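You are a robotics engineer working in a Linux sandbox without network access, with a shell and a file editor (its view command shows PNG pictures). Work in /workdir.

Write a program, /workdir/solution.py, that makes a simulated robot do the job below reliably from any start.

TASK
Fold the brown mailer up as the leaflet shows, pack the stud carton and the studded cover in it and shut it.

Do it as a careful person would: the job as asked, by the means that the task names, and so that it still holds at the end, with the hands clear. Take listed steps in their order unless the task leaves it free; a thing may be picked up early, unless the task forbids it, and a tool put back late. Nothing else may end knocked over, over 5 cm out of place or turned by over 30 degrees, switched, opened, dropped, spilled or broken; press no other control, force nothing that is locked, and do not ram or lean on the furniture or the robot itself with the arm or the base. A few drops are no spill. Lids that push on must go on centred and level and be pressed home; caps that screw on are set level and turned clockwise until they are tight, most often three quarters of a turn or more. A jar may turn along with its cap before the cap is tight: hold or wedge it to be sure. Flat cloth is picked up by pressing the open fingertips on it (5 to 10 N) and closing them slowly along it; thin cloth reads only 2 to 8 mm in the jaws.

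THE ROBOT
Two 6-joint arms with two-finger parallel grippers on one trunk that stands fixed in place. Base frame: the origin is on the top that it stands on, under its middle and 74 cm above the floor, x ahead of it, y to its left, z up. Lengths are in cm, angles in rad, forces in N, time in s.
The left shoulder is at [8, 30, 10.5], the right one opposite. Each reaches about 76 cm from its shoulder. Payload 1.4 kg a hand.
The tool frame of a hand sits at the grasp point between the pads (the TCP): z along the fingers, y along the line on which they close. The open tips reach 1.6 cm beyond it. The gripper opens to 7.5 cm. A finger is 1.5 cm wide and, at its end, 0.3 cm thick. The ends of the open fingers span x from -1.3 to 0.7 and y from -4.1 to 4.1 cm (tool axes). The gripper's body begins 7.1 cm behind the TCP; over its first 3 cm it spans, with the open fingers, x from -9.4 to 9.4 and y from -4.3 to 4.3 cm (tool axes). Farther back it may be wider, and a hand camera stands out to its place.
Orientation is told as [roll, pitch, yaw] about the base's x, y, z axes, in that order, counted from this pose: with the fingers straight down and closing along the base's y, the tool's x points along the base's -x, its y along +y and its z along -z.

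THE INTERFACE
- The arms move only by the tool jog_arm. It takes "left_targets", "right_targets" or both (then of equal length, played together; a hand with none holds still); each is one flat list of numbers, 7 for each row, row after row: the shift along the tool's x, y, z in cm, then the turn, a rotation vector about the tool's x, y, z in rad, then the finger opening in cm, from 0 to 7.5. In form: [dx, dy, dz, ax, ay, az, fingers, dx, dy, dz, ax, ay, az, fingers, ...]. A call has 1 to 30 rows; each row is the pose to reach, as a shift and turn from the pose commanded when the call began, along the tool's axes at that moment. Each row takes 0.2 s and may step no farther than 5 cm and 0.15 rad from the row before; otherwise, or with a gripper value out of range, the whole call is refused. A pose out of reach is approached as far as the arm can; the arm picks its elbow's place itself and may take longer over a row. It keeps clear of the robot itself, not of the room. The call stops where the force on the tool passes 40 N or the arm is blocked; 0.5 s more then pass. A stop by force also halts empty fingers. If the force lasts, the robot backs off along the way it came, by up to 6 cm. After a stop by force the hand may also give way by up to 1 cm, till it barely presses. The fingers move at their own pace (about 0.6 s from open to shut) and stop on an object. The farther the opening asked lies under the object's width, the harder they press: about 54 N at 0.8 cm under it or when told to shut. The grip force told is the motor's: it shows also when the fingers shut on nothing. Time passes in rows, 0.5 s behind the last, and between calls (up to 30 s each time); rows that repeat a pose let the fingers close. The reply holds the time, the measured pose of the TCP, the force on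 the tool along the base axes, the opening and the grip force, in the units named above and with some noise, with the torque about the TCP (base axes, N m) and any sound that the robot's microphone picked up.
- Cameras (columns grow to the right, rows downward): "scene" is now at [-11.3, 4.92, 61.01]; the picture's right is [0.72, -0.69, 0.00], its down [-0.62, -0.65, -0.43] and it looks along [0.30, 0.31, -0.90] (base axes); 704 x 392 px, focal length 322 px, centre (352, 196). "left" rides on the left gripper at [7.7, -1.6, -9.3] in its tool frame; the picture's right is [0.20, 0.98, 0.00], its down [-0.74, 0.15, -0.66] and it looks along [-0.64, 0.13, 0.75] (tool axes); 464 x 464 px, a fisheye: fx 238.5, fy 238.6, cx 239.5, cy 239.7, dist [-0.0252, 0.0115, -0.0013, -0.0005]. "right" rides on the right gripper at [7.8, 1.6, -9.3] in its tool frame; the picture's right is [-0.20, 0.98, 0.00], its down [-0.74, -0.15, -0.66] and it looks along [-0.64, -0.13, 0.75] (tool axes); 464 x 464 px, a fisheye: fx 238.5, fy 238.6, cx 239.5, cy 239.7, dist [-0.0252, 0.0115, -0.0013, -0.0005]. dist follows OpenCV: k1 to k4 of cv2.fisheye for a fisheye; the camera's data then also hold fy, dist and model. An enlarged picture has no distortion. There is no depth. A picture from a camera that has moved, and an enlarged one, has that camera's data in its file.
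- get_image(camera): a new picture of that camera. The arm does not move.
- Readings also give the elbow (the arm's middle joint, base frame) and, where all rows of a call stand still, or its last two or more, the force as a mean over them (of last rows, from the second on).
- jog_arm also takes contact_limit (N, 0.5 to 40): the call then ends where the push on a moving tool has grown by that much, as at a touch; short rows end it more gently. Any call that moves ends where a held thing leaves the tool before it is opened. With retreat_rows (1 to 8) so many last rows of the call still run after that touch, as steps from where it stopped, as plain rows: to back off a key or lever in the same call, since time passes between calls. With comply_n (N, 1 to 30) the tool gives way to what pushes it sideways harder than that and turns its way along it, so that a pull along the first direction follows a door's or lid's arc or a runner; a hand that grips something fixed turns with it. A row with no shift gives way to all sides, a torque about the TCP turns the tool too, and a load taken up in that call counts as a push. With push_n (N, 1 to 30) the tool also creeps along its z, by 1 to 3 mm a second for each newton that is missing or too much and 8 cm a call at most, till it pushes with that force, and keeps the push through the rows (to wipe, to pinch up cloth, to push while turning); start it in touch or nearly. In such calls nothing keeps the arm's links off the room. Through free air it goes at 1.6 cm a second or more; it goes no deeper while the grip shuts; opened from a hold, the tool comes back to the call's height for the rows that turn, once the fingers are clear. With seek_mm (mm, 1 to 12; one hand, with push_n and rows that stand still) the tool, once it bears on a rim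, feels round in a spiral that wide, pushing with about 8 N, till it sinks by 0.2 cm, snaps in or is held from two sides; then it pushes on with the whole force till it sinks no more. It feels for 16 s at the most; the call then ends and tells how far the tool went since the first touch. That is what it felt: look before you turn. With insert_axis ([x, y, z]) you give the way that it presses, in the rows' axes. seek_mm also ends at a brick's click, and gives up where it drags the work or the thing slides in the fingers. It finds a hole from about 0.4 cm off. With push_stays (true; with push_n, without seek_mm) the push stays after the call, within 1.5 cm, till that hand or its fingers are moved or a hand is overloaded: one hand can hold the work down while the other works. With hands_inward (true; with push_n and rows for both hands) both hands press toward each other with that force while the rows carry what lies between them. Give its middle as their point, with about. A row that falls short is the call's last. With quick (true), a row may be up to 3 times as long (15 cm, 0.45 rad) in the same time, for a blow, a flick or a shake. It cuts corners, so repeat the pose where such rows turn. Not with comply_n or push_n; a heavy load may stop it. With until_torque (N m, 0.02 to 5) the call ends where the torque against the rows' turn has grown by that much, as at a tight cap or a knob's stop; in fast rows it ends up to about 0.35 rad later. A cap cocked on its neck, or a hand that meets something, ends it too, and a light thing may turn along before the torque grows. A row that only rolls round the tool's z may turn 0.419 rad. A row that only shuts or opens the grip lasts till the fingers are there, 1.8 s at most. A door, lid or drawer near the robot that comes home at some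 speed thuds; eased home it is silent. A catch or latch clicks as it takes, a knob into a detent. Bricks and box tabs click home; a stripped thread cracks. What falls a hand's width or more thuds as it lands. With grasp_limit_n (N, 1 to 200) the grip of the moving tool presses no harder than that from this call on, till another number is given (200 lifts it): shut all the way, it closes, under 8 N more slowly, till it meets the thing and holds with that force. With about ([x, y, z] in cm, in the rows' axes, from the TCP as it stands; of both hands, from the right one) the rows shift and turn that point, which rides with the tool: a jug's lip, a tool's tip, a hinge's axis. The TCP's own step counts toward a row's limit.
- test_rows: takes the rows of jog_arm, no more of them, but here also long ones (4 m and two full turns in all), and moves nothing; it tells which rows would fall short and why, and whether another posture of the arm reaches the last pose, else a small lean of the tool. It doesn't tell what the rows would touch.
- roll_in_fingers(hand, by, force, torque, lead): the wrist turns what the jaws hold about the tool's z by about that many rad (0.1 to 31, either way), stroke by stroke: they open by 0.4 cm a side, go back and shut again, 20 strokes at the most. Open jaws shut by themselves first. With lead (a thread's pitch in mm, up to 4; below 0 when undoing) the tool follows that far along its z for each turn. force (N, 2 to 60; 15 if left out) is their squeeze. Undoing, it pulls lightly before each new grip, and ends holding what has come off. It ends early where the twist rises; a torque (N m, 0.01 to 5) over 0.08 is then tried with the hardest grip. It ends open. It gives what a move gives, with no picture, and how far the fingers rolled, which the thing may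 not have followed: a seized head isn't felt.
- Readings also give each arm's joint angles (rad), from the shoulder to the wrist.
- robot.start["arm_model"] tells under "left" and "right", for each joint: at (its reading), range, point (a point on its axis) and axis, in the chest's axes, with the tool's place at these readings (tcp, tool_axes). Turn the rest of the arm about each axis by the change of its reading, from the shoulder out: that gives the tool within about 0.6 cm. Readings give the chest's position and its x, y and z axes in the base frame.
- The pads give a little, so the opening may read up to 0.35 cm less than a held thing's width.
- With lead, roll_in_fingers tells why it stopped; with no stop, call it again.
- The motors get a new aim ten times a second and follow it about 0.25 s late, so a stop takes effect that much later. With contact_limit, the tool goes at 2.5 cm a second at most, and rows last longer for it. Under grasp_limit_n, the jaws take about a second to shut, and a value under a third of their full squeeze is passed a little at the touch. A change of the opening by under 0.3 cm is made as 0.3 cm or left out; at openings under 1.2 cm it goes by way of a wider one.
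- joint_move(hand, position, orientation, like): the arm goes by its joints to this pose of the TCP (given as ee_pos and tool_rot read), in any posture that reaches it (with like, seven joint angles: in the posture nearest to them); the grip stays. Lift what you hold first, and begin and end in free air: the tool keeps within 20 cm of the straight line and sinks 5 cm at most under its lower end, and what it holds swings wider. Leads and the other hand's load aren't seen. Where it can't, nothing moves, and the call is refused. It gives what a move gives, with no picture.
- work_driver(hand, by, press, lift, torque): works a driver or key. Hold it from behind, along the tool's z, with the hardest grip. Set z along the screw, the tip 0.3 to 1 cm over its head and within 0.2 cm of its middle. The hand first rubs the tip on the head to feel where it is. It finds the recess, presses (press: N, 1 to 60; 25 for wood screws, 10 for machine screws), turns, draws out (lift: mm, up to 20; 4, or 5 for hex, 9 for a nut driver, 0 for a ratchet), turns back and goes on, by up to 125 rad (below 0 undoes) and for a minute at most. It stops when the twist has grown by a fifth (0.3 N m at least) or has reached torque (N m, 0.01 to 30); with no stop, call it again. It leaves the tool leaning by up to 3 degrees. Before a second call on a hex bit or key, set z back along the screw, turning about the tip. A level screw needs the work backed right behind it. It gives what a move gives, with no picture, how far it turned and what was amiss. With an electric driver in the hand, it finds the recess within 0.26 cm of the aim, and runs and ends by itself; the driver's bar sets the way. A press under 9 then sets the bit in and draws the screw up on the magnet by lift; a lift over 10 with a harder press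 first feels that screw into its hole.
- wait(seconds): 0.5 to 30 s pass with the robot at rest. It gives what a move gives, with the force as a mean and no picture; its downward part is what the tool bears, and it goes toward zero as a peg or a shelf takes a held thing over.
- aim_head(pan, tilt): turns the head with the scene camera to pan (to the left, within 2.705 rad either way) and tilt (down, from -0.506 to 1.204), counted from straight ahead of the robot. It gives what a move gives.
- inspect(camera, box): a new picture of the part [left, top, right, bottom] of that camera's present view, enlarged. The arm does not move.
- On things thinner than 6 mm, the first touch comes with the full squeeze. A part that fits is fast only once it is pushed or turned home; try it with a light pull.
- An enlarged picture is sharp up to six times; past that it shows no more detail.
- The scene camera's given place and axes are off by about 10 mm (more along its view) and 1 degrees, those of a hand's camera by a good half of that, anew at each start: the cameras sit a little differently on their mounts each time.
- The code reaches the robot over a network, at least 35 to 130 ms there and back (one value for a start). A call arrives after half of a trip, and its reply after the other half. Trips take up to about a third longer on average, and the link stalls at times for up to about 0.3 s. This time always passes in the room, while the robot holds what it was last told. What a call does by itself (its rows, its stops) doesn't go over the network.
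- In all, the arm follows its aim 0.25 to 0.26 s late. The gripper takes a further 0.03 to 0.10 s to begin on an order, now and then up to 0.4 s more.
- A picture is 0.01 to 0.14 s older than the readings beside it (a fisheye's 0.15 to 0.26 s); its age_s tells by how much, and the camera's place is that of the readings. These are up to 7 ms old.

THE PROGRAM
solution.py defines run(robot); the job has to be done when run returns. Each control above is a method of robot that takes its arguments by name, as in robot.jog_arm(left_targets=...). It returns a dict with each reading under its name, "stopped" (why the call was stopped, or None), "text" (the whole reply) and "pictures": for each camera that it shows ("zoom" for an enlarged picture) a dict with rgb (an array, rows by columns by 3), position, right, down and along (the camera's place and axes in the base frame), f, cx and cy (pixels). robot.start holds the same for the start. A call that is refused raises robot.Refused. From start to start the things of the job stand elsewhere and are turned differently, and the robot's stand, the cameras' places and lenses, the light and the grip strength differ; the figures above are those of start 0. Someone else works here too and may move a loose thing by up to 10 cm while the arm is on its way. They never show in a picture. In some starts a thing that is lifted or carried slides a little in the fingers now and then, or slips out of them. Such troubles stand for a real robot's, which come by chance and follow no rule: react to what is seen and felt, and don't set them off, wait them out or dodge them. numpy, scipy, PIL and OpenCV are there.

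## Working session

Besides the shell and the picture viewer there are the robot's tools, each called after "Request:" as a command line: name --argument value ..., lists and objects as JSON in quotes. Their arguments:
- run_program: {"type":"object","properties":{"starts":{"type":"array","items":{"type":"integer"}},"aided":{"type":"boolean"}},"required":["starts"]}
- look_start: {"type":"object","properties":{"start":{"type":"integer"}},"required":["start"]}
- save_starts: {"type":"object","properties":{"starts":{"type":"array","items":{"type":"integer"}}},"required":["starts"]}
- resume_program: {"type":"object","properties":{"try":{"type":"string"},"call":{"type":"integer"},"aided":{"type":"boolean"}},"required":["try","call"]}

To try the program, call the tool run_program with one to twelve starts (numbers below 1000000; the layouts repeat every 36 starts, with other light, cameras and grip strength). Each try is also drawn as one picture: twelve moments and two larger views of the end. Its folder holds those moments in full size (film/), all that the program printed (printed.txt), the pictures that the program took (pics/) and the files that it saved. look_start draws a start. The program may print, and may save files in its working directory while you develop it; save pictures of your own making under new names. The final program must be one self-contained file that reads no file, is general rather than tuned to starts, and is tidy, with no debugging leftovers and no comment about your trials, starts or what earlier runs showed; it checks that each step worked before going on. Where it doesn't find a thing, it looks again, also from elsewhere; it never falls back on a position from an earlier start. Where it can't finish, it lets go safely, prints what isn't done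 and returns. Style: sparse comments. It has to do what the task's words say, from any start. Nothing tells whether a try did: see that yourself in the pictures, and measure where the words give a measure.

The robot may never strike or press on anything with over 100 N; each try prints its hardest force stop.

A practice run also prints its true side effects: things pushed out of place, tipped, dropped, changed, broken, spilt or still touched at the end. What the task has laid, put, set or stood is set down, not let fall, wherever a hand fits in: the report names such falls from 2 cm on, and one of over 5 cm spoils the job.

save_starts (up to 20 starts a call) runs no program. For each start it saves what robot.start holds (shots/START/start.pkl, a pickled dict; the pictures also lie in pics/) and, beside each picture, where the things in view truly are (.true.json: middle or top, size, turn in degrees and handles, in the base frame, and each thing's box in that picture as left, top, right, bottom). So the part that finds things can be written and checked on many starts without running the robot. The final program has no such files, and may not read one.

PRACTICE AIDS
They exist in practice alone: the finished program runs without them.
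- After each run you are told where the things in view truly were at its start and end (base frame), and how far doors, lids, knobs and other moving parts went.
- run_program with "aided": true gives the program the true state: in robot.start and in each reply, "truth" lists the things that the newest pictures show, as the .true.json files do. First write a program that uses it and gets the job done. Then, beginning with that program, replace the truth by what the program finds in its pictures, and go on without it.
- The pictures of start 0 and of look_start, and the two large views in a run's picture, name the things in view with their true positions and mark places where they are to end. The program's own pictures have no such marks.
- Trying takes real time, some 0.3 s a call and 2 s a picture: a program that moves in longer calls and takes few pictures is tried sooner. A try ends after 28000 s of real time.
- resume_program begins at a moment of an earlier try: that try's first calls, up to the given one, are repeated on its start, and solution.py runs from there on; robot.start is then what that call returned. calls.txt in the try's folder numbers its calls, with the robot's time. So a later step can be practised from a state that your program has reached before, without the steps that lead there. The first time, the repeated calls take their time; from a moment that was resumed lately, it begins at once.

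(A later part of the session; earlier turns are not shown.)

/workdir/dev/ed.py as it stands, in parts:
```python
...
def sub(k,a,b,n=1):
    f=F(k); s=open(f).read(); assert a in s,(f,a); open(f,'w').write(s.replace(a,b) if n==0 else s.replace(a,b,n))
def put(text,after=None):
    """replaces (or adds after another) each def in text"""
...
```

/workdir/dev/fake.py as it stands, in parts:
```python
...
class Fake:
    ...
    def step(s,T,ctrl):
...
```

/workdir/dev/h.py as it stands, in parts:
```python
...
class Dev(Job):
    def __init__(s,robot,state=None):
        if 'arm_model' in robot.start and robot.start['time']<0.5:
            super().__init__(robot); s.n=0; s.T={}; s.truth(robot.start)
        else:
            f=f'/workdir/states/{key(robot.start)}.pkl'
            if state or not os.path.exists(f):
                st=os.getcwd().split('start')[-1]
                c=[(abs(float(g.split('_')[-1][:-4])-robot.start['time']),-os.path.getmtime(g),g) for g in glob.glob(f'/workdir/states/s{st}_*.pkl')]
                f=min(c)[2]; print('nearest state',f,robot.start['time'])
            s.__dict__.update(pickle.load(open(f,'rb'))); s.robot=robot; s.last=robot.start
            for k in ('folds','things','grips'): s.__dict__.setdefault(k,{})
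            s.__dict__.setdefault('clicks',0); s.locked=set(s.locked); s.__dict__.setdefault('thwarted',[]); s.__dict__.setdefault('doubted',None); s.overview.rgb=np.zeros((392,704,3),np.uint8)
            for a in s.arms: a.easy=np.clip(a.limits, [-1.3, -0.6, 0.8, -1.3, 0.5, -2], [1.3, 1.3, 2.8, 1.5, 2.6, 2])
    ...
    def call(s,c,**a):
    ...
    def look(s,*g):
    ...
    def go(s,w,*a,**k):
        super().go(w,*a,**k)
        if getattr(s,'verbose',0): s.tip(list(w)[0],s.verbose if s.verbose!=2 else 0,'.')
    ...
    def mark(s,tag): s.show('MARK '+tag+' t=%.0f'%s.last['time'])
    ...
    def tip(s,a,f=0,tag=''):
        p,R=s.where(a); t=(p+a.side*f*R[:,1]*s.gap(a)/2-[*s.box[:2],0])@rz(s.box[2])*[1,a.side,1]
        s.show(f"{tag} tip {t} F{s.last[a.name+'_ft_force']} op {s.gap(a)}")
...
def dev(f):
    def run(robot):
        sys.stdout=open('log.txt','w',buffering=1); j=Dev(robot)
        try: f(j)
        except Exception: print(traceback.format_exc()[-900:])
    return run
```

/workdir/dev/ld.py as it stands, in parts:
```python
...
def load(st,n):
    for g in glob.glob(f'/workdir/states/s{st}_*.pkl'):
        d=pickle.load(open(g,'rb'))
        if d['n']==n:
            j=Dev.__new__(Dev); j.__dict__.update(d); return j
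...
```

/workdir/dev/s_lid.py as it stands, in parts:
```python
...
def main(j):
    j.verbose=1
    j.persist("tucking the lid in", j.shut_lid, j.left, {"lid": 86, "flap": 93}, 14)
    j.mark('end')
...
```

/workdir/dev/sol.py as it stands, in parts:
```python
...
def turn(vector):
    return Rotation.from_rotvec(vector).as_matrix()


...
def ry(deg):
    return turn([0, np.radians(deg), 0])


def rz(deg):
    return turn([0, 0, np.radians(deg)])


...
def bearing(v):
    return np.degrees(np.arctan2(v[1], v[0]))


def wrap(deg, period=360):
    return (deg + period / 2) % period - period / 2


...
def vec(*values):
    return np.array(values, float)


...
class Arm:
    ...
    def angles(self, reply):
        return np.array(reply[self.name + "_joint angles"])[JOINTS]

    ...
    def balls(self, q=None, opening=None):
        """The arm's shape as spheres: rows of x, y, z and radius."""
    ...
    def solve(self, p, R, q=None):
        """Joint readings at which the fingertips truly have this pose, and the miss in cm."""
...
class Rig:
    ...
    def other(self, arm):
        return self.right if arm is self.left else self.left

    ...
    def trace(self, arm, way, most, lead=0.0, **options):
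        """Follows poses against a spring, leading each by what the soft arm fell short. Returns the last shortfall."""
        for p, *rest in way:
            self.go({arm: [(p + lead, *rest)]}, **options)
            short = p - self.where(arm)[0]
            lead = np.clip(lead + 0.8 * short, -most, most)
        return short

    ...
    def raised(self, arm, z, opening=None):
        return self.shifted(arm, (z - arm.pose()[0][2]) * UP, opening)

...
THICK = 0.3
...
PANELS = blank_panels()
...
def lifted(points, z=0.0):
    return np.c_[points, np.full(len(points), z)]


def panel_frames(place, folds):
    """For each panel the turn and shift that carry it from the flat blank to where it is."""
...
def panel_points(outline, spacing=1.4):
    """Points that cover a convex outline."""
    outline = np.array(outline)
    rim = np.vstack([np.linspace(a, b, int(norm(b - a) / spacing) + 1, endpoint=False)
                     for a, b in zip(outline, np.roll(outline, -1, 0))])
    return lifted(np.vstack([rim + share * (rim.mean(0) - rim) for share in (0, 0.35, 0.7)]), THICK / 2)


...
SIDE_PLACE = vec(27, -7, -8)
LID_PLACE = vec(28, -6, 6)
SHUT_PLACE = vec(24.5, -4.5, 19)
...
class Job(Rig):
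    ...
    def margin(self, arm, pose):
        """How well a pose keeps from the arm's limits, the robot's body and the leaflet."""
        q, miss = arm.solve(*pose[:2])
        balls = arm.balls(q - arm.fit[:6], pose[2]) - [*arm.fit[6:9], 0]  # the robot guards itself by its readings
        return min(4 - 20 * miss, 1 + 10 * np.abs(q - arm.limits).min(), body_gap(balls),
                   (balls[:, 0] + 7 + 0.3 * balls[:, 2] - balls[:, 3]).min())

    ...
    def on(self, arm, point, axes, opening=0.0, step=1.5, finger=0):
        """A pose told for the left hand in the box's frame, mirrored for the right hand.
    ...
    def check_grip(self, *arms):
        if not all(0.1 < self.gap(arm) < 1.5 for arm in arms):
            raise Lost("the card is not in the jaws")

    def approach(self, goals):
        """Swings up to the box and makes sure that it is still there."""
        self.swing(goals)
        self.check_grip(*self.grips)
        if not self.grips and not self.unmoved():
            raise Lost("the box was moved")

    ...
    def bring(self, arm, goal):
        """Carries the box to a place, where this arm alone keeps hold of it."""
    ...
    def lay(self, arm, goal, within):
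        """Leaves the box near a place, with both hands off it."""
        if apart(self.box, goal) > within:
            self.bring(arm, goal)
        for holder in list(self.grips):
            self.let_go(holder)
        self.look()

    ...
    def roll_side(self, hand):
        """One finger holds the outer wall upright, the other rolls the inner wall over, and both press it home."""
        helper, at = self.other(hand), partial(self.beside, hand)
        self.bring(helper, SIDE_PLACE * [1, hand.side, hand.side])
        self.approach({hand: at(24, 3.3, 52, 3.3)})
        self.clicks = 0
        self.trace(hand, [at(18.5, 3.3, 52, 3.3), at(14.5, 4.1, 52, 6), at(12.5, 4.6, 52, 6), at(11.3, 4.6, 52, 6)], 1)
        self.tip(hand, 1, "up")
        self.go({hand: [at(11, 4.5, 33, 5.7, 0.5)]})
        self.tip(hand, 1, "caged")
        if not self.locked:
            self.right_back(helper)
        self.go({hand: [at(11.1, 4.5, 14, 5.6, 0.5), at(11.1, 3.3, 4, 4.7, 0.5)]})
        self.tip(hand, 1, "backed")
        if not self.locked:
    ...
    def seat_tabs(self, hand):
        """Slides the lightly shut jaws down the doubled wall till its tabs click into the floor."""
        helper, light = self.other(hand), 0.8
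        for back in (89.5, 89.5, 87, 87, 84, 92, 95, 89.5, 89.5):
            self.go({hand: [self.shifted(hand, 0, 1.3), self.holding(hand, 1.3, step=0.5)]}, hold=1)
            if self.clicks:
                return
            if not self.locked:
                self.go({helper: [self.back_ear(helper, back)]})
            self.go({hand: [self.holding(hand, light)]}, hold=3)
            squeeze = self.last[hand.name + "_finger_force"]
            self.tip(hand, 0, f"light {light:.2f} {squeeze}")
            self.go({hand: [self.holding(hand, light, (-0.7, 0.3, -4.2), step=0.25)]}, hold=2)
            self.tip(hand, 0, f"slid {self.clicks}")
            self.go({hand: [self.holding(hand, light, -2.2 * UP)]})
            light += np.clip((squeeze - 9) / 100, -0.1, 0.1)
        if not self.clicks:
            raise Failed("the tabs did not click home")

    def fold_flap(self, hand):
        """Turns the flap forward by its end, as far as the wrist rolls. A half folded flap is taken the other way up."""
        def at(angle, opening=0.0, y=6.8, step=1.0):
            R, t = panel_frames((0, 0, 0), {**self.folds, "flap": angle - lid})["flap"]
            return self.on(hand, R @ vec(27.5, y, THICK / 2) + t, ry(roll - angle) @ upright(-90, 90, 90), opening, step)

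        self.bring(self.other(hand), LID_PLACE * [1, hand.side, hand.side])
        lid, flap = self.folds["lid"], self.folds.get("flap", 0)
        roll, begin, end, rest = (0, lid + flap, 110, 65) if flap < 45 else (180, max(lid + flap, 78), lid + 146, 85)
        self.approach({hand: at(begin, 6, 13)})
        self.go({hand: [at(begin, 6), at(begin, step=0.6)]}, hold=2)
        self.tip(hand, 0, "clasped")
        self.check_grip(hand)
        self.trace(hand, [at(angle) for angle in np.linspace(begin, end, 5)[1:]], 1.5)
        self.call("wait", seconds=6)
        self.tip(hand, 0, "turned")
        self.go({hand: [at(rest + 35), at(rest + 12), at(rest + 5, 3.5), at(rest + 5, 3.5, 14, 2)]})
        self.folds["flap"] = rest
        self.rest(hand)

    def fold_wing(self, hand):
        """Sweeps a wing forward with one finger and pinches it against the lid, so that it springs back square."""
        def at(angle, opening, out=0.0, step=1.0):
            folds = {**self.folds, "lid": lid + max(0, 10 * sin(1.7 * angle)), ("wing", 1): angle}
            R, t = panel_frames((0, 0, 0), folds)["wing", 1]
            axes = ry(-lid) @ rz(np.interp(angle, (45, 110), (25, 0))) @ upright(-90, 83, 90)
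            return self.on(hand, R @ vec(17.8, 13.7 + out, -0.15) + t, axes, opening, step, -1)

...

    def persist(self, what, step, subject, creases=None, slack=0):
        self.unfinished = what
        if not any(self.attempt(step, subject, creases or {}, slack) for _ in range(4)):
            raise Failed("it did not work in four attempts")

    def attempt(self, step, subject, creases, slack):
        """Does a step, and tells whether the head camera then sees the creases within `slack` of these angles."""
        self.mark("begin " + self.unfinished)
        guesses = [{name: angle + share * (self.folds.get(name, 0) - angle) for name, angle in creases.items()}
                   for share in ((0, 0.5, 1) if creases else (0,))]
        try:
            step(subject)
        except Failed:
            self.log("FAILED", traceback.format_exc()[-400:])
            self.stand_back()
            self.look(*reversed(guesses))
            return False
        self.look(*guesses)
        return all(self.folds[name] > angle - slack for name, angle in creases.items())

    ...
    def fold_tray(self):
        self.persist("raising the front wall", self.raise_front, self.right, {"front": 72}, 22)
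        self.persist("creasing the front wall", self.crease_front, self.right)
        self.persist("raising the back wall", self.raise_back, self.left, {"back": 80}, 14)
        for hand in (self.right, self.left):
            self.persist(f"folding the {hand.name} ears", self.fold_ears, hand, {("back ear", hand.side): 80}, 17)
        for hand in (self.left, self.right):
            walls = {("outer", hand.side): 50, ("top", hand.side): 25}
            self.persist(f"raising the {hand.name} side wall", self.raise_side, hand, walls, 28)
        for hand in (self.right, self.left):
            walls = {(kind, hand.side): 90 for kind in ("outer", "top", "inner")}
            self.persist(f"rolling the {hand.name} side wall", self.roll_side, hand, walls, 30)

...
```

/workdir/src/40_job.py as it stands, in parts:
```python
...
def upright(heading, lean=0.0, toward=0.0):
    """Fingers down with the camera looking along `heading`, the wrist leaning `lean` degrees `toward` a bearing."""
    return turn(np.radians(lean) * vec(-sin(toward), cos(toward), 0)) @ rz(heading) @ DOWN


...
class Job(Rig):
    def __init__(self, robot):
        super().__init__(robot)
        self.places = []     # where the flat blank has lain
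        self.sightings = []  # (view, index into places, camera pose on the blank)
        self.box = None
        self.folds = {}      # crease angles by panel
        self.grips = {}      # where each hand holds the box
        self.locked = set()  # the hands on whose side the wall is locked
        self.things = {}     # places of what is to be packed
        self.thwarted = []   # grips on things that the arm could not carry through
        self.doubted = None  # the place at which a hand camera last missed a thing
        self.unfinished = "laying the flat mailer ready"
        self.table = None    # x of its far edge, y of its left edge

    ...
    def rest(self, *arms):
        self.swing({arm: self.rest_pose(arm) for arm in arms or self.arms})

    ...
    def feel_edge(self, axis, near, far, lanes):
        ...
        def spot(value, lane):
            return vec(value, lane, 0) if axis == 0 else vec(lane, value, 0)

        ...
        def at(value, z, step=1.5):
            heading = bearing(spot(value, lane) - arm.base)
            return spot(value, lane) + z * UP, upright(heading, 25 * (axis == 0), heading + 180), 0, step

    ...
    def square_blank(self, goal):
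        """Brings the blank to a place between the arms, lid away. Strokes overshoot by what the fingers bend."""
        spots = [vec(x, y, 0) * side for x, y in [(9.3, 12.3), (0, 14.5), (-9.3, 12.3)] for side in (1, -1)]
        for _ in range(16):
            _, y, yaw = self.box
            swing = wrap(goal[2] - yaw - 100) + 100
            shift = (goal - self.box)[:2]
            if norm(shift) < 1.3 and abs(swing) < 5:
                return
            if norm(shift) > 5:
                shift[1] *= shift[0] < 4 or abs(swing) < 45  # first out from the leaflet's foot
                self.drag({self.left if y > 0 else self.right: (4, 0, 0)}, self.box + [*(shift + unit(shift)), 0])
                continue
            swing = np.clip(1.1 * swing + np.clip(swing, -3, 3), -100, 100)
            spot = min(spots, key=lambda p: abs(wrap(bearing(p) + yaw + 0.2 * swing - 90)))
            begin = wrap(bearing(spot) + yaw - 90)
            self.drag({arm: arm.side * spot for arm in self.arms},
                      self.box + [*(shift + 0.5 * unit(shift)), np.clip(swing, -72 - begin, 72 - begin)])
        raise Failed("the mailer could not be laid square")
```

```bash
cd /workdir && cat dev/ld.py && cat > /tmp/t1.py <<'E'
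import sys; sys.path.insert(0,'/workdir/dev')
from h import *
from ld import load
j=load(116,501)
print(j.box,j.folds['flap'],j.folds['back'])
hand=j.right; j.box=LID_PLACE*[1,-1,-1]; lid=0; j.folds['lid']=0
def at(angle,tilt,roll,opening=0.0,y=6.8):
    R,t=panel_frames((0,0,0),{**j.folds,'flap':angle-lid})['flap']
    A=turn(np.radians(tilt)*R[:,2])@ry(roll-angle)@upright(-90,90,90)
    return j.on(hand,R@vec(27.5,y,THICK/2)+t,A,opening)
fr=panel_frames(j.box,j.folds)
W=np.vstack([lifted(panel_points(PANELS[n][3],0.3)@fr[n][0].T+fr[n][1],0.15) for n in (('wing',-1),)])
for tilt in (-30,-20,-10,0,10):
  s=''
  for ang,op in ((78,6),(78,0),(100,0),(125,0),(146,0),(90,3.5)):
    P=at(ang,tilt,180,op); q,m=hand.solve(*P[:2]); B=hand.balls(q,op)
    d=cdist(B[:,:3],W[:,:3]).min(1)-B[:,3]-.15
    s+=f' | {ang} gap {d.min():.1f}@{d.argmin()} mg {j.margin(hand,P):.1f} z {(B[:,2]-B[:,3]).min():.0f}'
  print(tilt,s, np.degrees(q).round(), 'appr',round(j.margin(hand,at(78,tilt,180,6,13)),1))
E
python /tmp/t1.py
```

```text
import sys; sys.path.insert(0,'/workdir/dev')
from h import *
def load(st,n):
    for g in glob.glob(f'/workdir/states/s{st}_*.pkl'):
        d=pickle.load(open(g,'rb'))
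        if d['n']==n:
            j=Dev.__new__(Dev); j.__dict__.update(d); return j
def cl(j,a,q=None,op=None):
    b=a.balls(q,op); H=b[:36]; o=cdist(H[:,:3],b[36:43,:3])-b[36:43,3]-H[:,3:]
    t=norm(b[:,:2])-4.8-b[:,3]; bs=norm((H[:,:3]-a.base)[:,:2])-H[:,3]
    print('own %.1f'%o.min(),np.unravel_index(o.argmin(),o.shape),'trunk %.1f'%t.min(),b[t.argmin()],'base %.1f'%bs.min(),H[bs.argmin()],'low %.1f'%(b[:,2]-b[:,3]).min(),b[(b[:,2]-b[:,3]).argmin()],a.q if q is None else q)
if __name__=='__main__':
  for st,n in((108,199),):
    j=load(st,n); cl(j,j.right); print(j.right.fit,j.right.pose()[0],j.right.chain(j.right.q)[0]); print(j.right.limits)
[28.23  5.82 -5.05] 62.98362870761046 91.85662286423798
-30  | 78 gap 0.9@17 mg 3.3 z 6 | 78 gap 0.6@17 mg 3.3 z 6 | 100 gap 0.2@9 mg 2.4 z 6 | 125 gap 1.7@16 mg -278.8 z 3 | 146 gap 5.9@18 mg -512.5 z -2 | 90 gap 0.4@17 mg 2.8 z 6 [ 33. -14. 164. -60.  69.  96.] appr 2.6
-20  | 78 gap -0.3@17 mg 3.3 z 6 | 78 gap -0.3@9 mg 3.3 z 6 | 100 gap -0.8@9 mg 3.3 z 6 | 125 gap -1.4@15 mg -87.3 z 6 | 146 gap -0.6@9 mg -252.7 z 2 | 90 gap -0.6@9 mg 3.5 z 6 [ 27.  -8. 159. -61.  53.  96.] appr 3.1
-10  | 78 gap -0.5@9 mg 3.1 z 6 | 78 gap -1.2@15 mg 3.1 z 6 | 100 gap -1.8@15 mg 4.0 z 6 | 125 gap -1.0@15 mg 2.3 z 6 | 146 gap -1.5@13 mg -9.8 z 5 | 90 gap -1.4@15 mg 4.0 z 6 [ 23.  -2. 153. -62.  39.  96.] appr 3.4
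0  | 78 gap -1.6@15 mg 2.6 z 6 | 78 gap -1.1@15 mg 2.6 z 6 | 100 gap -0.7@7 mg 4.0 z 6 | 125 gap -1.1@13 mg 3.9 z 6 | 146 gap -1.4@11 mg 4.0 z 6 | 90 gap -0.8@15 mg 3.9 z 6 [ 21.   5. 147. -61.  26.  95.] appr 2.6
10  | 78 gap -0.7@15 mg 1.5 z 6 | 78 gap -1.0@7 mg 1.5 z 6 | 100 gap -1.5@13 mg 3.2 z 6 | 125 gap -1.4@13 mg 3.8 z 6 | 146 gap -0.8@13 mg 4.0 z 6 | 90 gap -1.2@13 mg 3.2 z 6 [ 20.  11. 139. -59.  16.  95.] appr -48.1
```

```bash
cd /workdir && cat > /tmp/e1.py <<'E'
import sys; sys.path.insert(0,'/workdir/dev')
from ed import *
sub('40','''            begin = wrap(bearing(spot) + yaw - 90)
''','''            begin = wrap(bearing(spot) + yaw - 90)
            if spot[0] * spot[1] * swing < 0:  # one finger creeps toward the card's edge
                swing = np.clip(swing, -42, 42)
''')
sub('40','upright(heading, 25 * (axis == 0), heading + 180)','upright(heading, 25 if axis == 0 else -15, heading + 180)')
sub('40','''        self.locked = set()  # the hands on whose side the wall is locked
''','''        self.locked = set()  # the hands on whose side the wall is locked
        self.old_clicks = {}  # clicks heard before each hand began to roll its wall
''')
sub('50','''        self.bring(helper, SIDE_PLACE * [1, hand.side, hand.side])
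        self.approach({hand: at(24, 3.3, 52, 3.3)})
        self.clicks = 0
''','''        self.bring(helper, SIDE_PLACE * [1, hand.side, hand.side])
        self.approach({hand: at(24, 3.3, 52, 3.3)})
        self.old_clicks.setdefault(hand, self.clicks)
''')
sub('50','''            if self.clicks:
''','''            if self.clicks > self.old_clicks[hand]:
''')
sub('50','''        if not self.clicks:
''','''        if self.clicks == self.old_clicks[hand]:
''')
sub('70','''    def persist(self, what, step, subject, creases=None, slack=0):''','''    def persist(self, what, step, subject, creases=None, slack=None):''')
sub('70','''        """Does a step, and tells whether the head camera then sees the creases within `slack` of these angles."""''',
'''        """Does a step that turns creases to these angles. With `slack`, the head camera has to see them that near."""''')
sub('70','''        self.look(*guesses)
        return all(''','''        if slack is None:
            self.look()
            return True
        self.look(*guesses)
        return all(''')
sub('70','self.roll_side, hand, walls, 30)','self.roll_side, hand, walls)')
sub('70','{"lid": 86, "flap": 93}, 14)','{"lid": 86, "flap": 93}, 23)')
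sub('60','''        def at(angle, opening=0.0, y=6.8, step=1.0):
            R, t = panel_frames((0, 0, 0), {**self.folds, "flap": angle - lid})["flap"]
            return self.on(hand, R @ vec(27.5, y, THICK / 2) + t,''','''        def at(angle, opening=0.0, x=27.5, y=6.8, step=1.0):
            R, t = panel_frames((0, 0, 0), {**self.folds, "flap": angle - lid})["flap"]
            return self.on(hand, R @ vec(x, y, THICK / 2) + t,''')
sub('60','''        self.approach({hand: at(begin, 6, 13)})
        self.go({hand: [at(begin, 6), at(begin, step=0.6)]}, hold=2)
''','''        entry = 32 if roll else 27.5  # from the front, the finger's root bends the wing back instead of pushing the box
        self.approach({hand: at(begin, 6, entry, 13)})
        self.go({hand: [at(begin, 6, entry), at(begin, 6), at(begin, step=0.6)]}, hold=2)
''')
sub('60','at(rest + 5, 3.5, 14, 2)','at(rest + 5, 3.5, y=14, step=2)')
sub('dev/h.py',"for k in ('folds','things','grips'):","for k in ('folds','things','grips','old_clicks'):")
E
python /tmp/e1.py && cat > /tmp/t2.py <<'E'
import sys; sys.path.insert(0,'/workdir/dev')
from h import *
from ld import load
j=load(125,53); a=j.left
for lean in (0,-15,-25):
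  print(lean,[round(min(j.margin(a,(vec(x,y,z),upright(bearing(vec(x,y,0)-a.base),lean,bearing(vec(x,y,0)-a.base)+180),0)) for y in (30,34,38,44) for z in (-1.2,5)),1) for x in (22,24,26,30)])
j=load(116,501)
hand=j.right; j.box=LID_PLACE*[1,-1,-1]; lid=0; j.folds['lid']=0
def at(angle,x,y,roll=180,opening=6):
    R,t=panel_frames((0,0,0),{**j.folds,'flap':angle-lid})['flap']
    return j.on(hand,R@vec(x,y,THICK/2)+t,ry(roll-angle)@upright(-90,90,90),opening)
for db in ((0,0,0),(-1.5,0,0),(0,-1.5,0),(0,0,5),(0,0,-5),(-1,-1,-4)):
  j.box=LID_PLACE*[1,-1,-1]+db
  print(db,[round(j.margin(hand,at(78,x,y)),1) for x,y in ((32,13),(32,11),(31,11),(32,6.8),(27.5,13),(27.5,6.8))])
E
python /tmp/t2.py; cat dev/s_wings.py dev/s_lid.py
```

```text
0 [np.float64(-0.8), np.float64(1.1), np.float64(3.0), np.float64(3.9)]
-15 [np.float64(2.1), np.float64(3.2), np.float64(3.0), np.float64(2.5)]
-25 [np.float64(2.0), np.float64(1.8), np.float64(1.5), np.float64(-13.7)]
(0, 0, 0) [np.float64(2.6), np.float64(2.6), np.float64(2.6), np.float64(2.6), np.float64(2.6), np.float64(2.6)]
(-1.5, 0, 0) [np.float64(2.6), np.float64(2.6), np.float64(2.6), np.float64(2.6), np.float64(2.6), np.float64(2.6)]
(0, -1.5, 0) [np.float64(2.6), np.float64(2.6), np.float64(2.6), np.float64(2.6), np.float64(2.4), np.float64(2.6)]
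(0, 0, 5) [np.float64(2.4), np.float64(2.6), np.float64(2.6), np.float64(2.6), np.float64(2.1), np.float64(2.6)]
(0, 0, -5) [np.float64(2.6), np.float64(2.7), np.float64(2.7), np.float64(2.7), np.float64(2.7), np.float64(2.7)]
(-1, -1, -4) [np.float64(2.4), np.float64(2.7), np.float64(2.7), np.float64(2.7), np.float64(2.7), np.float64(2.7)]
import sys; sys.path.insert(0,'/workdir/dev')
from h import *
def main(j):
    def stop(h): raise Exception('end')
    j.shut_lid=stop
    try: Job.shut(j)
    finally: del j.shut_lid
_k=Dev.keep
def keep(s):
    x=s.__dict__.pop('shut_lid',None); _k(s)
    if x: s.shut_lid=x
Dev.keep=keep
run=dev(main)
import sys; sys.path.insert(0,'/workdir/dev')
from h import *
def main(j):
    j.verbose=1
    j.persist("tucking the lid in", j.shut_lid, j.left, {"lid": 86, "flap": 93}, 14)
    j.mark('end')
run=dev(main)
```

```bash
cd /workdir && cat > solution.py <<'E'
import sys; sys.path.insert(0,'/workdir/dev')
from h import *
_s=Job.shut_lid; N=[0]
def shut(j,hand):
    N[0]+=1
    if N[0]>1: j.verbose=1; return _s(j,hand)
    helper=j.other(hand); j.lay(helper,SHUT_PLACE,2)
    def at(lid,off=0.0,x=21.0):
        R,t=panel_frames((0,0,0),{**j.folds,'lid':lid})['lid']
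        return j.on(hand,R@vec(x,-0.5,-off)+t,upright(-90,38,90),0,0.8)
    j.approach({helper:j.on(helper,(9,4.5,2.5),upright(-15,38,72)),hand:at(0,2,28)})
    j.go({helper:[j.on(helper,(6.9,4.5,2.5),upright(-15,38,72))],hand:[at(0,2,22)]})
    j.go({hand:[at(a,0,22) for a in (10,25,40,55,68,80,92)]}); j.call('wait',seconds=5); j.tip(hand,0,'forced')
    j.go({hand:[j.raised(hand,19)],helper:[j.on(helper,(9,4.5,2.5),upright(-15,38,72))]}); j.rest()
Job.shut_lid=shut
def main(j):
    j.shut(); j.mark('done')
run=dev(main)
E
```

```text
(no output)
```

Request:
resume_program --try "093_start118" --call 452 --aided true

```text
start 118: the program ran to its end; ended at 1195 s after 100 calls; force stops 0; side effects: none; picture: runs/099_start118/film.png
truly, at the start (base frame, cm): brown mailer middle [17.2, 2.7, 0.2], turned 125.0 degrees; stud carton middle [25.6, 35.0, 1.0], turned -15.0 degrees; brown mailer inside top [16.9, 2.4, 0.3], turned 125.0 degrees; studded cover middle [18.9, 45.4, 0.9], turned -97.0 degrees; brown mailer left inner wall middle [28.9, -14.3, 0.2], turned to 0.0 degrees (shut 90.0, open 0.0); brown mailer left wall top middle [27.0, -11.6, 0.2], turned to 0.0 degrees (shut 90.0, open 0.0); brown mailer left outer wall middle [25.1, -8.8, 0.2], turned to 0.0 degrees (shut 90.0, open 0.0); brown mailer left front ear middle [32.2, -3.1, 0.2], turned to -0.0 degrees (shut 90.0, open 0.0); brown mailer left back ear middle [17.2, -13.4, 0.2], turned to 0.0 degrees (shut 90.0, open 0.0); brown mailer left lid wing middle [8.9, -17.6, 0.2], turned to 0.0 degrees (shut 90.0, open 0.0); brown mailer front wall middle [24.8, 7.9, 0.2], turned to 0.0 degrees (shut 90.0, open 0.0); brown mailer back wall middle [9.6, -2.6, 0.2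], turned to -0.0 degrees (shut 90.0, open 0.0)
truly, at the end (base frame, cm): brown mailer middle [15.4, -9.6, 0.2], turned -54.0 degrees; stud carton middle [18.5, -12.3, 1.3], turned -143.0 degrees; brown mailer inside top [15.7, -9.4, 0.3], turned -54.0 degrees; studded cover middle [13.9, -5.5, 1.2], turned -143.0 degrees; brown mailer right wall top middle [21.5, -18.2, 6.3], turned to 78.3 degrees (shut 90.0, open 0.0); brown mailer right lid wing middle [23.3, -15.9, 11.9], turned to 91.5 degrees (shut 90.0, open 0.0); brown mailer right inner wall middle [21.3, -17.9, 3.4], turned to 100.9 degrees (shut 90.0, open 0.0); brown mailer front wall middle [10.4, -13.2, 3.2], turned to 89.7 degrees (shut 90.0, open 0.0); brown mailer tuck flap middle [16.5, -8.9, 17.9], turned to 82.6 degrees (shut 90.0, open 0.0); brown mailer lid middle [19.5, -6.7, 12.2], turned to 8.2 degrees (shut 90.0, open 0.0); brown mailer back wall middle [20.3, -6.1, 3.2], turned to 91.2 degrees (shut 90.0, open 0.0)
truly, parts that move: brown mailer left inner wall turns from 90 (shut) to 0 (open) degrees: 0 at the start, 0 to 100.7 on the way, 98.6 at the end; brown mailer left wall top turns from 90 (shut) to 0 (open) degrees: 0 at the start, 0 to 81.7 on the way, 80.6 at the end; brown mailer left outer wall turns from 90 (shut) to 0 (open) degrees: 0 at the start, 0 to 90.4 on the way, 89.6 at the end; brown mailer left front ear turns from 90 (shut) to 0 (open) degrees: -0 at the start, -0 to -0 on the way, -0 at the end; brown mailer left back ear turns from 90 (shut) to 0 (open) degrees: 0 at the start, 0 to 0 on the way, 0 at the end; brown mailer left lid wing turns from 90 (shut) to 0 (open) degrees: 0 at the start, 0 to 153.2 on the way, 89.9 at the end; brown mailer front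 wall turns from 90 (shut) to 0 (open) degrees: 0 at the start, 0 to 89.7 on the way, 89.7 at the end; brown mailer back wall turns from 90 (shut) to 0 (open) degrees: -0 at the start, -0 to 91.3 on the way, 91.2 at the end
```

```bash
cd /workdir && cat > dev/tl.sh <<'E'
#!/bin/bash
# tl.sh RUN FROM_REGEX [N] [WIDTH]
grep -v MOVED /workdir/runs/$1/log.txt | sed -n "/$2/,\$p" | grep -v '^ *\(self\|~\|File\|return\|raise\|step(\|$\)' | sed 's/[lr]\([FB]E\|OW\|WT\|IW\)=[-0-9]* \+//g; s/FW=[0-9/]* BW=[0-9/]* //' | cut -c1-${4:-170} | head -${3:-40}
E
bash dev/tl.sh 099_start118 "creasing the tuck" 40
```

```text
[468] MARK begin creasing the tuck flap t=955 box [27.7  5.7 -7. ]  FLAP=64
[470] LOOK 0.004 err [ 0.17 -0.03 -0.2 ] moved [-0.13  0.07 -0.2 ] LID=-0/1 FLAP=63/64 0.4s
[473] clasped tip [ 2.65  6.99 18.8 ] F[-2.1, -1.0, 1.3] op 0.0 box [28.7  7.4 -3. ]  LID=-4 rWG=-6 FLAP=63
[473] FAILED Traceback (most recent call last):
sol.Lost: the card is not in the jaws
[479] LOOK 0.012 err [ 0.19 -0.22  0.41] moved [0.82 0.91 2.61] LID=1/-1 FLAP=63/63 1.1s
[479] MARK begin creasing the tuck flap t=989 box [28.5  7.2 -4. ]  FLAP=63
[481] LOOK 0.004 err [ 0.15 -0.12  0.73] moved [-0.03  0.1   0.32] LID=0/-1 FLAP=63/63 0.4s
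[482] held tip [-2.18 10.62  3.76] F[-1.1, -1.1, 1.6] op 0.87 box [28.5  7.3 -4. ]  FLAP=63
[484] LOOK 0.007 err [ 0.19 -0.07  0.16] moved [0.39 0.63 1.16] LID=1/-1 FLAP=63/63 0.4s
[487] clasped tip [ 2.87  6.96 18.92] F[-2.1, -1.6, 0.6] op 0.2 box [29.   7.3 -2. ] tilt 1 LID=-2 rWG=-26 FLAP=80
[492] turned tip [ 4.1   6.82 15.5 ] F[-0.2, -4.3, -0.3] op 0.2 box [29.3  6.7 -1. ] tilt 3 LID=2 rWG=-16 FLAP=141
[495] LOOK 0.009 err [ 0.14 -0.05  1.07] moved [0.35 0.02 1.91] LID=1/-1 FLAP=83/84 0.9s
[495] MARK begin folding the right wing t=1040 box [28.6  6.7 -4. ]  rWG=-9 FLAP=84
[497] LOOK 0.010 err [ 0.24 -0.08  0.51] moved [-0.16 -0.18 -0.49] LID=1/-1 FLAP=83/84 0.3s
[499] poked tip [ 3.11  9.03 11.31] F[-2.8, -5.1, -2.1] op 6.02 box [27.6  6.2 -8. ]  LID=2 rWG=106 FLAP=84
[504] pinched 0.5 tip [ 6.14  4.02 12.5 ] F[-3.7, -2.6, 0.4] op 2.53 box [27.6  6.3 -7. ]  LID=-2 rWG=156 FLAP=83
[507] LOOK 0.007 err [ 0.2  -0.06  0.78] moved [-0.14  0.21 -0.73] LID=1/-1 FLAP=83/83 rWG=90/92 0.9s
[507] MARK begin folding the left wing t=1072 box [27.5  6.1 -8. ]  rWG=92 FLAP=83
[510] LOOK 0.015 err [ 0.22 -0.19  0.44] moved [ 0.02 -0.13 -0.34] LID=1/-1 FLAP=83/83 0.3s
[512] LOOK 0.004 err [ 0.15 -0.36  0.29] moved [-0.07 -0.17 -0.15] LID=1/-1 FLAP=83/83 0.5s
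[513] held tip [-1.77 10.72  4.09] F[-1.1, 0.7, 1.7] op 0.87 box [27.5  5.8 -7. ]  rWG=92 FLAP=83
[515] LOOK 0.005 err [ 0.2  -0.33 -0.13] moved [-0.3   0.07  0.87] LID=2/-1 FLAP=83/83 0.4s
[517] poked tip [ 2.58  8.77 11.46] F[-4.4, 3.5, -0.9] op 6.08 box [27.7 -6.1  7. ]  LID=2 lWG=103 rWG=92 FLAP=83
[522] pinched 0.5 tip [ 6.14  4.16 12.21] F[-2.3, 4.2, 0.0] op 2.6 box [28.  -6.3  6. ]  lWG=153 rWG=92 FLAP=83
[525] LOOK 0.006 err [ 0.15 -0.39 -0.3 ] moved [ 0.45 -0.66 -1.17] LID=2/-1 FLAP=83/83 lWG=90/90 0.9s
[525] MARK begin tucking the lid in t=1126 box [28.  -6.2  6. ]  lWG=90 rWG=92 FLAP=83
[527] LOOK 0.006 err [ 0.16 -0.3  -0.6 ] moved [-0.04 -0.1  -0.6 ] LID=2/-1 FLAP=83/83 0.3s
[530] LOOK 0.019 err [ 0.11 -0.17 -0.61] moved [-0.05  0.14 -0.01] LID=2/-1 FLAP=84/83 0.4s
[533] LOOK 0.011 err [ 0.13 -0.22 -0.41] moved [ 0.02 -0.06  0.2 ] LID=1/-1 FLAP=84/83 0.5s
[536] forced tip [-3.39 -1.2   6.27] F[0.8, 0.8, 0.9] op 0.0 box [15.5 -9.6 35. ]  LID=12 lWG=90 rWG=92 FLAP=83
[540] LOOK 0.023 err [ 0.12 -0.32  0.23] moved [-8.89 -5.46 17.84] LID=15/8 FLAP=89/83 1.1s
[540] MARK begin tucking the lid in t=1168 box [15.4 -9.6 36. ]  LID=8 lWG=90 rWG=92 FLAP=83
   [541] TIGHT arms 44.1 trunk 17.5 own -2.4
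   [541] TXT ["right hand out of reach, approached as far as the arm can: row 11 (row 11: the arm would meet the robot's body; short by 1.9 cm and 0.105 rad)"]
[541] FAILED .play({arm: self.route(arm, q, opening)}, hold=1)
sol.Failed: a move ended early (out of reach)
   [542] TIGHT arms 47.2 trunk 21.9 own 0.4
[542] . tip [-3.48 18.85 17.07] F[-0.3, -0.2, -3.8] op 6.01 box [15.4 -9.6 36. ]  LID=8 lWG=90 rWG=92 FLAP=83
[544] LOOK 0.021 err [ 0.11 -0.33 -0.  ] moved [-0.01 -0.01 -0.23] LID=16/8 FLAP=89/83 1.1s
```

```bash
cd /workdir && cat > /tmp/t1.py <<'E'
import sys; sys.path.insert(0,'/workdir/dev')
from h import *
from ld import load
j=load(116,501)
hand=j.right; j.box=LID_PLACE*[1,-1,-1]; lid=0; j.folds['lid']=0
def at(angle,pang,tilt,opening=0.0,x=27.5,y=6.8,up=0,roll=180,lean=90):
    R,t=panel_frames((0,0,0),{**j.folds,'flap':pang-lid})['flap']
    R2=panel_frames((0,0,0),{**j.folds,'flap':angle-lid})['flap'][0]
    A=turn(np.radians(tilt)*R2[:,2])@ry(roll-angle)@upright(-90,lean,90)
    return j.on(hand,R@vec(x,y,THICK/2-up)+t,A,opening)
fr=panel_frames(j.box,j.folds)
o=np.array(PANELS['wing',-1][3]); P=np.vstack([panel_points(o.mean(0)+s*(o-o.mean(0)),0.3) for s in (1,.9,.8)])
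W=P@fr['wing',-1][0].T+fr['wing',-1][1]
def need(P):
    q,m=hand.solve(*P[:2]); B=hand.balls(q,P[2])
    for s in np.arange(-3,8,0.1):
        d=cdist(B[:,:3],W+rz(j.box[2])@vec(0,s,0)).min(1)-B[:,3]-.15
        if d.min()>0: return f'{s:.1f}@{d.argmin()} mg {j.margin(hand,P):.1f}'
for a in [(78,78,0,6),(78,78,0,0),(78,63,0,4),(78,63,0,4,27.5,6.8,0.5),(78,63,0,0),(78,63,0,4,28),(78,63,0,0,28),(78,63,-8,4),(78,63,-8,0),(90,63,0,4),(90,63,0,0),(100,63,0,4),(100,63,0,0),(100,100,0,0),(120,120,0,0),(146,146,0,0),(146,146,-8,0)]: print(a,need(at(*a)))
E
python /tmp/t1.py
```

```text
(78, 78, 0, 6) 4.2@9 mg 2.6
(78, 78, 0, 0) 3.5@7 mg 2.6
(78, 63, 0, 4) 5.4@7 mg 2.6
(78, 63, 0, 4, 27.5, 6.8, 0.5) 5.3@7 mg 2.6
(78, 63, 0, 0) 2.2@15 mg 2.6
(78, 63, 0, 4, 28) 4.1@9 mg 2.6
(78, 63, 0, 0, 28) 2.2@15 mg 2.6
(78, 63, -8, 4) 3.7@9 mg 3.0
(78, 63, -8, 0) 1.8@15 mg 3.0
(90, 63, 0, 4) 5.4@7 mg 3.9
(90, 63, 0, 0) 0.2@7 mg 3.9
(100, 63, 0, 4) 4.4@7 mg 4.0
(100, 63, 0, 0) -0.2@22 mg 4.0
(100, 100, 0, 0) 4.6@7 mg 4.0
(120, 120, 0, 0) 5.1@7 mg 4.0
(146, 146, 0, 0) 7.1@3 mg 4.0
(146, 146, -8, 0) 6.8@3 mg 1.7
```

```bash
cd /workdir && sed -i '$d' /tmp/t1.py && cat >> /tmp/t1.py <<'E'
for a in [(78,68,t,o,28,7) for t in (-20,-30,-40) for o in (5,0)]+[(95,95,-30,0,28,7),(95,95,-22,0,28,7),(112,112,-15,0,28,7),(129,129,-8,0,28,7),(78,68,-30,5,31,12),(78,68,-40,5,32,11.5),(70,68,-30,5,31,12),(70,68,-30,5,28,7)]: print(a,need(at(*a)))
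E
python /tmp/t1.py
```

```text
(78, 68, -20, 5, 28, 7) 0.1@17 mg 3.3
(78, 68, -20, 0, 28, 7) -0.3@17 mg 3.3
(78, 68, -30, 5, 28, 7) -1.9@19 mg 3.3
(78, 68, -30, 0, 28, 7) -2.3@17 mg 3.3
(78, 68, -40, 5, 28, 7) -3.0@19 mg 3.2
(78, 68, -40, 0, 28, 7) -3.0@19 mg 3.2
(95, 95, -30, 0, 28, 7) -0.8@17 mg 2.4
(95, 95, -22, 0, 28, 7) 0.2@9 mg 3.0
(112, 112, -15, 0, 28, 7) 2.9@9 mg 2.2
(129, 129, -8, 0, 28, 7) 5.0@7 mg 2.4
(78, 68, -30, 5, 31, 12) -3.0@9 mg 1.6
(78, 68, -40, 5, 32, 11.5) -3.0@19 mg 0.6
(70, 68, -30, 5, 31, 12) -3.0@9 mg 1.4
(70, 68, -30, 5, 28, 7) -2.1@19 mg 2.4
```

```bash
cd /workdir && cat > /tmp/e1.py <<'E'
import sys; sys.path.insert(0,'/workdir/dev')
from ed import *
put('''
    def fold_flap(self, hand):
        """Turns the flap forward by its end, as far as the wrist rolls.

        A half folded flap is taken the other way up, and askew to keep the fingers off the wing.
        """
        def at(angle, opening=0.0, y=6.8, step=1.0):
            R, t = panel_frames((0, 0, 0), {**self.folds, "flap": angle - lid})["flap"]
            askew = turn(np.radians(np.interp(angle, (90, 135), (skew, 0))) * R[:, 2])
            return self.on(hand, R @ vec(x, y, THICK / 2) + t, askew @ ry(roll - angle) @ upright(-90, 90, 90), opening, step)

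        self.bring(self.other(hand), LID_PLACE * [1, hand.side, hand.side])
        lid, flap = self.folds["lid"], self.folds.get("flap", 0)
        x, roll, skew, squeeze = (27.5, 0, 0, 200) if flap < 45 else (28, 180, -25, 20)
        begin, end, rest = (lid + flap, 110, 65) if flap < 45 else (max(lid + flap, 72), lid + 146, 85)
        self.approach({hand: at(begin, 5.5, 13)})
        self.go({hand: [at(begin, 5.5), at(begin, step=0.6)]}, hold=3, grasp_limit_n=squeeze)
        self.tip(hand, 0, "clasped")
        self.check_grip(hand)
        self.trace(hand, [at(angle) for angle in np.linspace(begin, end, 5)[1:]], 1.5)
        self.call("wait", seconds=6)
        self.tip(hand, 0, "turned")
        self.go({hand: [at(rest + 35), at(rest + 12), at(rest + 5, 3.5)]})
        self.go({hand: [at(rest + 5, 3.5, 14, 2)]}, grasp_limit_n=200)
        self.folds["flap"] = rest
        self.rest(hand)
''')
E
python /tmp/e1.py; cat > solution.py <<'E'
import sys; sys.path.insert(0,'/workdir/dev')
from h import *
_s=Job.shut_lid; N=[0]; _p=sol.panel_frames
def shut(j,hand):
    N[0]+=1; j.verbose=N[0]>1
    if N[0]==1: sol.panel_frames=lambda pl,f:_p(pl,{**f,'flap':min(f['flap'],92)})
    try: _s(j,hand)
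    finally: sol.panel_frames=_p
Job.shut_lid=shut
def main(j):
    j.shut(); j.mark('done')
run=dev(main)
E
```

```text
(no output)
```

Request:
resume_program --try "093_start118" --call 452 --aided true

```text
start 118: the program ran to its end; ended at 1159 s after 97 calls; force stops 0; side effects: none; picture: runs/100_start118/film.png
truly, at the start (base frame, cm): brown mailer middle [17.2, 2.7, 0.2], turned 125.0 degrees; stud carton middle [25.6, 35.0, 1.0], turned -15.0 degrees; brown mailer inside top [16.9, 2.4, 0.3], turned 125.0 degrees; studded cover middle [18.9, 45.4, 0.9], turned -97.0 degrees; brown mailer left inner wall middle [28.9, -14.3, 0.2], turned to 0.0 degrees (shut 90.0, open 0.0); brown mailer left wall top middle [27.0, -11.6, 0.2], turned to 0.0 degrees (shut 90.0, open 0.0); brown mailer left outer wall middle [25.1, -8.8, 0.2], turned to 0.0 degrees (shut 90.0, open 0.0); brown mailer left front ear middle [32.2, -3.1, 0.2], turned to -0.0 degrees (shut 90.0, open 0.0); brown mailer left back ear middle [17.2, -13.4, 0.2], turned to 0.0 degrees (shut 90.0, open 0.0); brown mailer left lid wing middle [8.9, -17.6, 0.2], turned to 0.0 degrees (shut 90.0, open 0.0); brown mailer front wall middle [24.8, 7.9, 0.2], turned to 0.0 degrees (shut 90.0, open 0.0); brown mailer back wall middle [9.6, -2.6, 0.2], turned to -0.0 degrees (shut 90.0, open 0.0)
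truly, at the end (base frame, cm): brown mailer right wall top middle [26.5, -14.7, 6.3], turned to 79.3 degrees (shut 90.0, open 0.0); brown mailer right outer wall middle [26.6, -15.0, 3.2], turned to 89.6 degrees (shut 90.0, open 0.0); brown mailer right inner wall middle [26.4, -14.4, 3.4], turned to 99.9 degrees (shut 90.0, open 0.0); brown mailer front wall middle [17.2, -6.8, 3.2], turned to 89.2 degrees (shut 90.0, open 0.0); brown mailer lid middle [23.1, -4.8, 6.0], turned to 91.0 degrees (shut 90.0, open 0.0); brown mailer left wall top middle [19.7, 5.2, 6.3], turned to 80.4 degrees (shut 90.0, open 0.0); brown mailer left outer wall middle [19.5, 5.5, 3.2], turned to 89.6 degrees (shut 90.0, open 0.0); brown mailer left inner wall middle [19.8, 4.8, 3.4], turned to 98.8 degrees (shut 90.0, open 0.0); brown mailer left lid wing middle [19.9, 4.4, 3.8], turned to 90.4 degrees (shut 90.0, open 0.0); brown mailer back wall middle [28.8, -2.8, 3.2], turned to 91.2 degrees (shut 90.0, open 0.0)
truly, parts that move: brown mailer left inner wall turns from 90 (shut) to 0 (open) degrees: 0 at the start, 0 to 100.3 on the way, 98.8 at the end; brown mailer left wall top turns from 90 (shut) to 0 (open) degrees: 0 at the start, 0 to 81.4 on the way, 80.4 at the end; brown mailer left outer wall turns from 90 (shut) to 0 (open) degrees: 0 at the start, 0 to 90.4 on the way, 89.6 at the end; brown mailer left front ear turns from 90 (shut) to 0 (open) degrees: -0 at the start, -0 to -0 on the way, -0 at the end; brown mailer left back ear turns from 90 (shut) to 0 (open) degrees: 0 at the start, 0 to 0 on the way, 0 at the end; brown mailer left lid wing turns from 90 (shut) to 0 (open) degrees: 0 at the start, 0 to 153.8 on the way, 90.4 at the end; brown mailer front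 wall turns from 90 (shut) to 0 (open) degrees: 0 at the start, 0 to 89.6 on the way, 89.2 at the end; brown mailer back wall turns from 90 (shut) to 0 (open) degrees: -0 at the start, -0 to 91.3 on the way, 91.2 at the end
```

```bash
cd /workdir && bash dev/tl.sh 100_start118 "creasing the tuck" 6;  bash dev/tl.sh 100_start118 "tucking the lid" 40
```

```text
[469] MARK begin creasing the tuck flap t=956 box [27.8  5.6 -7. ]  FLAP=64
[471] LOOK 0.005 err [ 0.22 -0.1   0.79] moved [-0.08  0.1  -0.21] LID=-0/1 FLAP=63/64 0.4s
[473] clasped tip [ 2.33  6.51 19.16] F[-1.4, -0.9, 0.1] op 0.25 box [27.7  6.2 -7. ]  FLAP=70
[478] turned tip [ 3.47  6.77 15.38] F[-1.6, 4.1, 0.0] op 0.25 box [28.3  5.7 -5. ] tilt 2 LID=4 rWG=-39 FLAP=140
[482] LOOK 0.021 err [ 0.2  -0.01  2.25] moved [0.08 0.18 1.46] LID=1/1 FLAP=83/83 0.8s
[482] MARK begin folding the right wing t=995 box [27.8  6.3 -7. ]  rWG=-20 FLAP=83
[512] MARK begin tucking the lid in t=1082 box [28.  -6.5  5. ]  lWG=91 rWG=90 FLAP=82
[514] LOOK 0.006 err [ 0.21 -0.28  0.24] moved [-0.19  0.02  0.24] LID=1/-0 FLAP=83/82 0.3s
[517] LOOK 0.015 err [ 0.15 -0.26  0.25] moved [-0.06  0.12  0.02] LID=1/-0 FLAP=83/82 0.3s
[520] LOOK 0.013 err [ 0.14 -0.3   0.43] moved [-0.01 -0.03  0.18] LID=1/-0 FLAP=83/82 0.3s
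[525] seated tip [ 5.02 -0.53 13.99] F[-0.3, 0.9, -0.2] op 5.5 box [24.1 -4.1 19. ]  LID=5 lWG=90 rWG=90 FLAP=96
[533] down tip [-2.09 -0.67  8.75] F[-0.6, -2.3, 6.9] op 5.0 box [22.7 -4.8 18. ]  LID=66 lWG=90 rWG=90 FLAP=113
[538] pressed tip [-1.98 -0.8   5.95] F[2.2, -2.3, 2.6] op 6.57 box [23.1 -4.8 19. ]  LID=91 lWG=90 rWG=90 FLAP=89
[542] LOOK 0.021 err [ 0.05 -0.19 -0.24] moved [-1.11 -0.62 -0.49] LID=86/91 FLAP=93/89 0.9s
[542] MARK begin pressing the lid home t=1138 box [23.1 -4.8 19. ]  LID=91 lWG=90 rWG=90 FLAP=89
[544] LOOK 0.013 err [ 0.06 -0.19 -0.35] moved [ 0.02 -0.01 -0.1 ] 0.3s
[546] home tip [-3.85  0.01  5.63] F[1.7, -1.0, 6.6] op 0.0 box [23.1 -4.8 19. ]  LID=91 lWG=90 rWG=90 FLAP=89
[549] LOOK 0.018 err [ 0.1  -0.16 -0.42] moved [ 0.05  0.03 -0.17] LID=91/91 0.8s
[549] MARK done t=1159 box [23.1 -4.8 19. ]  LID=91 lWG=90 rWG=90 FLAP=89
```

```bash
cd /workdir && cat > /tmp/e1.py <<'E'
import sys; sys.path.insert(0,'/workdir/dev')
from ed import *
sub('60','def at(angle, opening=0.0, y=6.8, step=1.0):','def at(angle, opening=0.0, out=0.0, step=1.0):')
sub('60','''            return self.on(hand, R @ vec(x, y, THICK / 2) + t, askew @ ry(roll - angle) @ upright(-90, 90, 90), opening, step)
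''','''            axes = askew @ ry(roll - angle) @ upright(-90, 90, 90)
            return self.on(hand, R @ vec(x, y + out, THICK / 2) + t, axes, opening, step)
''')
sub('60','x, roll, skew, squeeze = (27.5, 0, 0, 200) if flap < 45 else (28, 180, -25, 20)','x, y, roll, skew, squeeze = (27.5, 6.8, 0, 0, 200) if flap < 45 else (28.6, 7.6, 180, -25, 25)')
sub('60','at(begin, 5.5, 13)','at(begin, 5.5, 6)')
sub('60','at(rest + 5, 3.5, 14, 2)','at(rest + 5, 3.5, 7, 2)')
E
python /tmp/e1.py; sed -i "s/min(f\['flap'\],92)/min(f['flap'],35)/" solution.py
```

```text
(no output)
```

Request:
resume_program --try "093_start118" --call 452 --aided true

```text
start 118: the program ran to its end; ended at 1166 s after 102 calls; force stops 0; side effects: none; picture: runs/101_start118/film.png
truly, at the start (base frame, cm): brown mailer middle [17.2, 2.7, 0.2], turned 125.0 degrees; stud carton middle [25.6, 35.0, 1.0], turned -15.0 degrees; brown mailer inside top [16.9, 2.4, 0.3], turned 125.0 degrees; studded cover middle [18.9, 45.4, 0.9], turned -97.0 degrees; brown mailer left inner wall middle [28.9, -14.3, 0.2], turned to 0.0 degrees (shut 90.0, open 0.0); brown mailer left wall top middle [27.0, -11.6, 0.2], turned to 0.0 degrees (shut 90.0, open 0.0); brown mailer left outer wall middle [25.1, -8.8, 0.2], turned to 0.0 degrees (shut 90.0, open 0.0); brown mailer left front ear middle [32.2, -3.1, 0.2], turned to -0.0 degrees (shut 90.0, open 0.0); brown mailer left back ear middle [17.2, -13.4, 0.2], turned to 0.0 degrees (shut 90.0, open 0.0); brown mailer left lid wing middle [8.9, -17.6, 0.2], turned to 0.0 degrees (shut 90.0, open 0.0); brown mailer front wall middle [24.8, 7.9, 0.2], turned to 0.0 degrees (shut 90.0, open 0.0); brown mailer back wall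 middle [9.6, -2.6, 0.2], turned to -0.0 degrees (shut 90.0, open 0.0)
truly, at the end (base frame, cm): brown mailer right wall top middle [27.6, -14.0, 6.3], turned to 78.7 degrees (shut 90.0, open 0.0); brown mailer right outer wall middle [27.7, -14.4, 3.2], turned to 89.7 degrees (shut 90.0, open 0.0); brown mailer right inner wall middle [27.5, -13.7, 3.4], turned to 100.5 degrees (shut 90.0, open 0.0); brown mailer left wall top middle [20.8, 5.9, 6.3], turned to 79.9 degrees (shut 90.0, open 0.0); brown mailer front wall middle [18.3, -6.1, 3.2], turned to 89.2 degrees (shut 90.0, open 0.0); brown mailer left outer wall middle [20.7, 6.2, 3.2], turned to 89.6 degrees (shut 90.0, open 0.0); brown mailer lid middle [24.2, -4.1, 6.0], turned to 91.0 degrees (shut 90.0, open 0.0); brown mailer left inner wall middle [20.9, 5.5, 3.4], turned to 99.3 degrees (shut 90.0, open 0.0); brown mailer left lid wing middle [21.1, 5.1, 3.8], turned to 90.7 degrees (shut 90.0, open 0.0)
truly, parts that move: brown mailer left inner wall turns from 90 (shut) to 0 (open) degrees: 0 at the start, 0 to 100.8 on the way, 99.3 at the end; brown mailer left wall top turns from 90 (shut) to 0 (open) degrees: 0 at the start, 0 to 81.1 on the way, 79.9 at the end; brown mailer left outer wall turns from 90 (shut) to 0 (open) degrees: 0 at the start, 0 to 90.4 on the way, 89.6 at the end; brown mailer left front ear turns from 90 (shut) to 0 (open) degrees: -0 at the start, -0 to -0 on the way, -0 at the end; brown mailer left back ear turns from 90 (shut) to 0 (open) degrees: 0 at the start, 0 to 0 on the way, 0 at the end; brown mailer left lid wing turns from 90 (shut) to 0 (open) degrees: 0 at the start, 0 to 154.2 on the way, 90.7 at the end; brown mailer front wall turns from 90 (shut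) to 0 (open) degrees: 0 at the start, 0 to 89.6 on the way, 89.2 at the end; brown mailer back wall turns from 90 (shut) to 0 (open) degrees: -0 at the start, -0 to 91.3 on the way, 91.2 at the end
```

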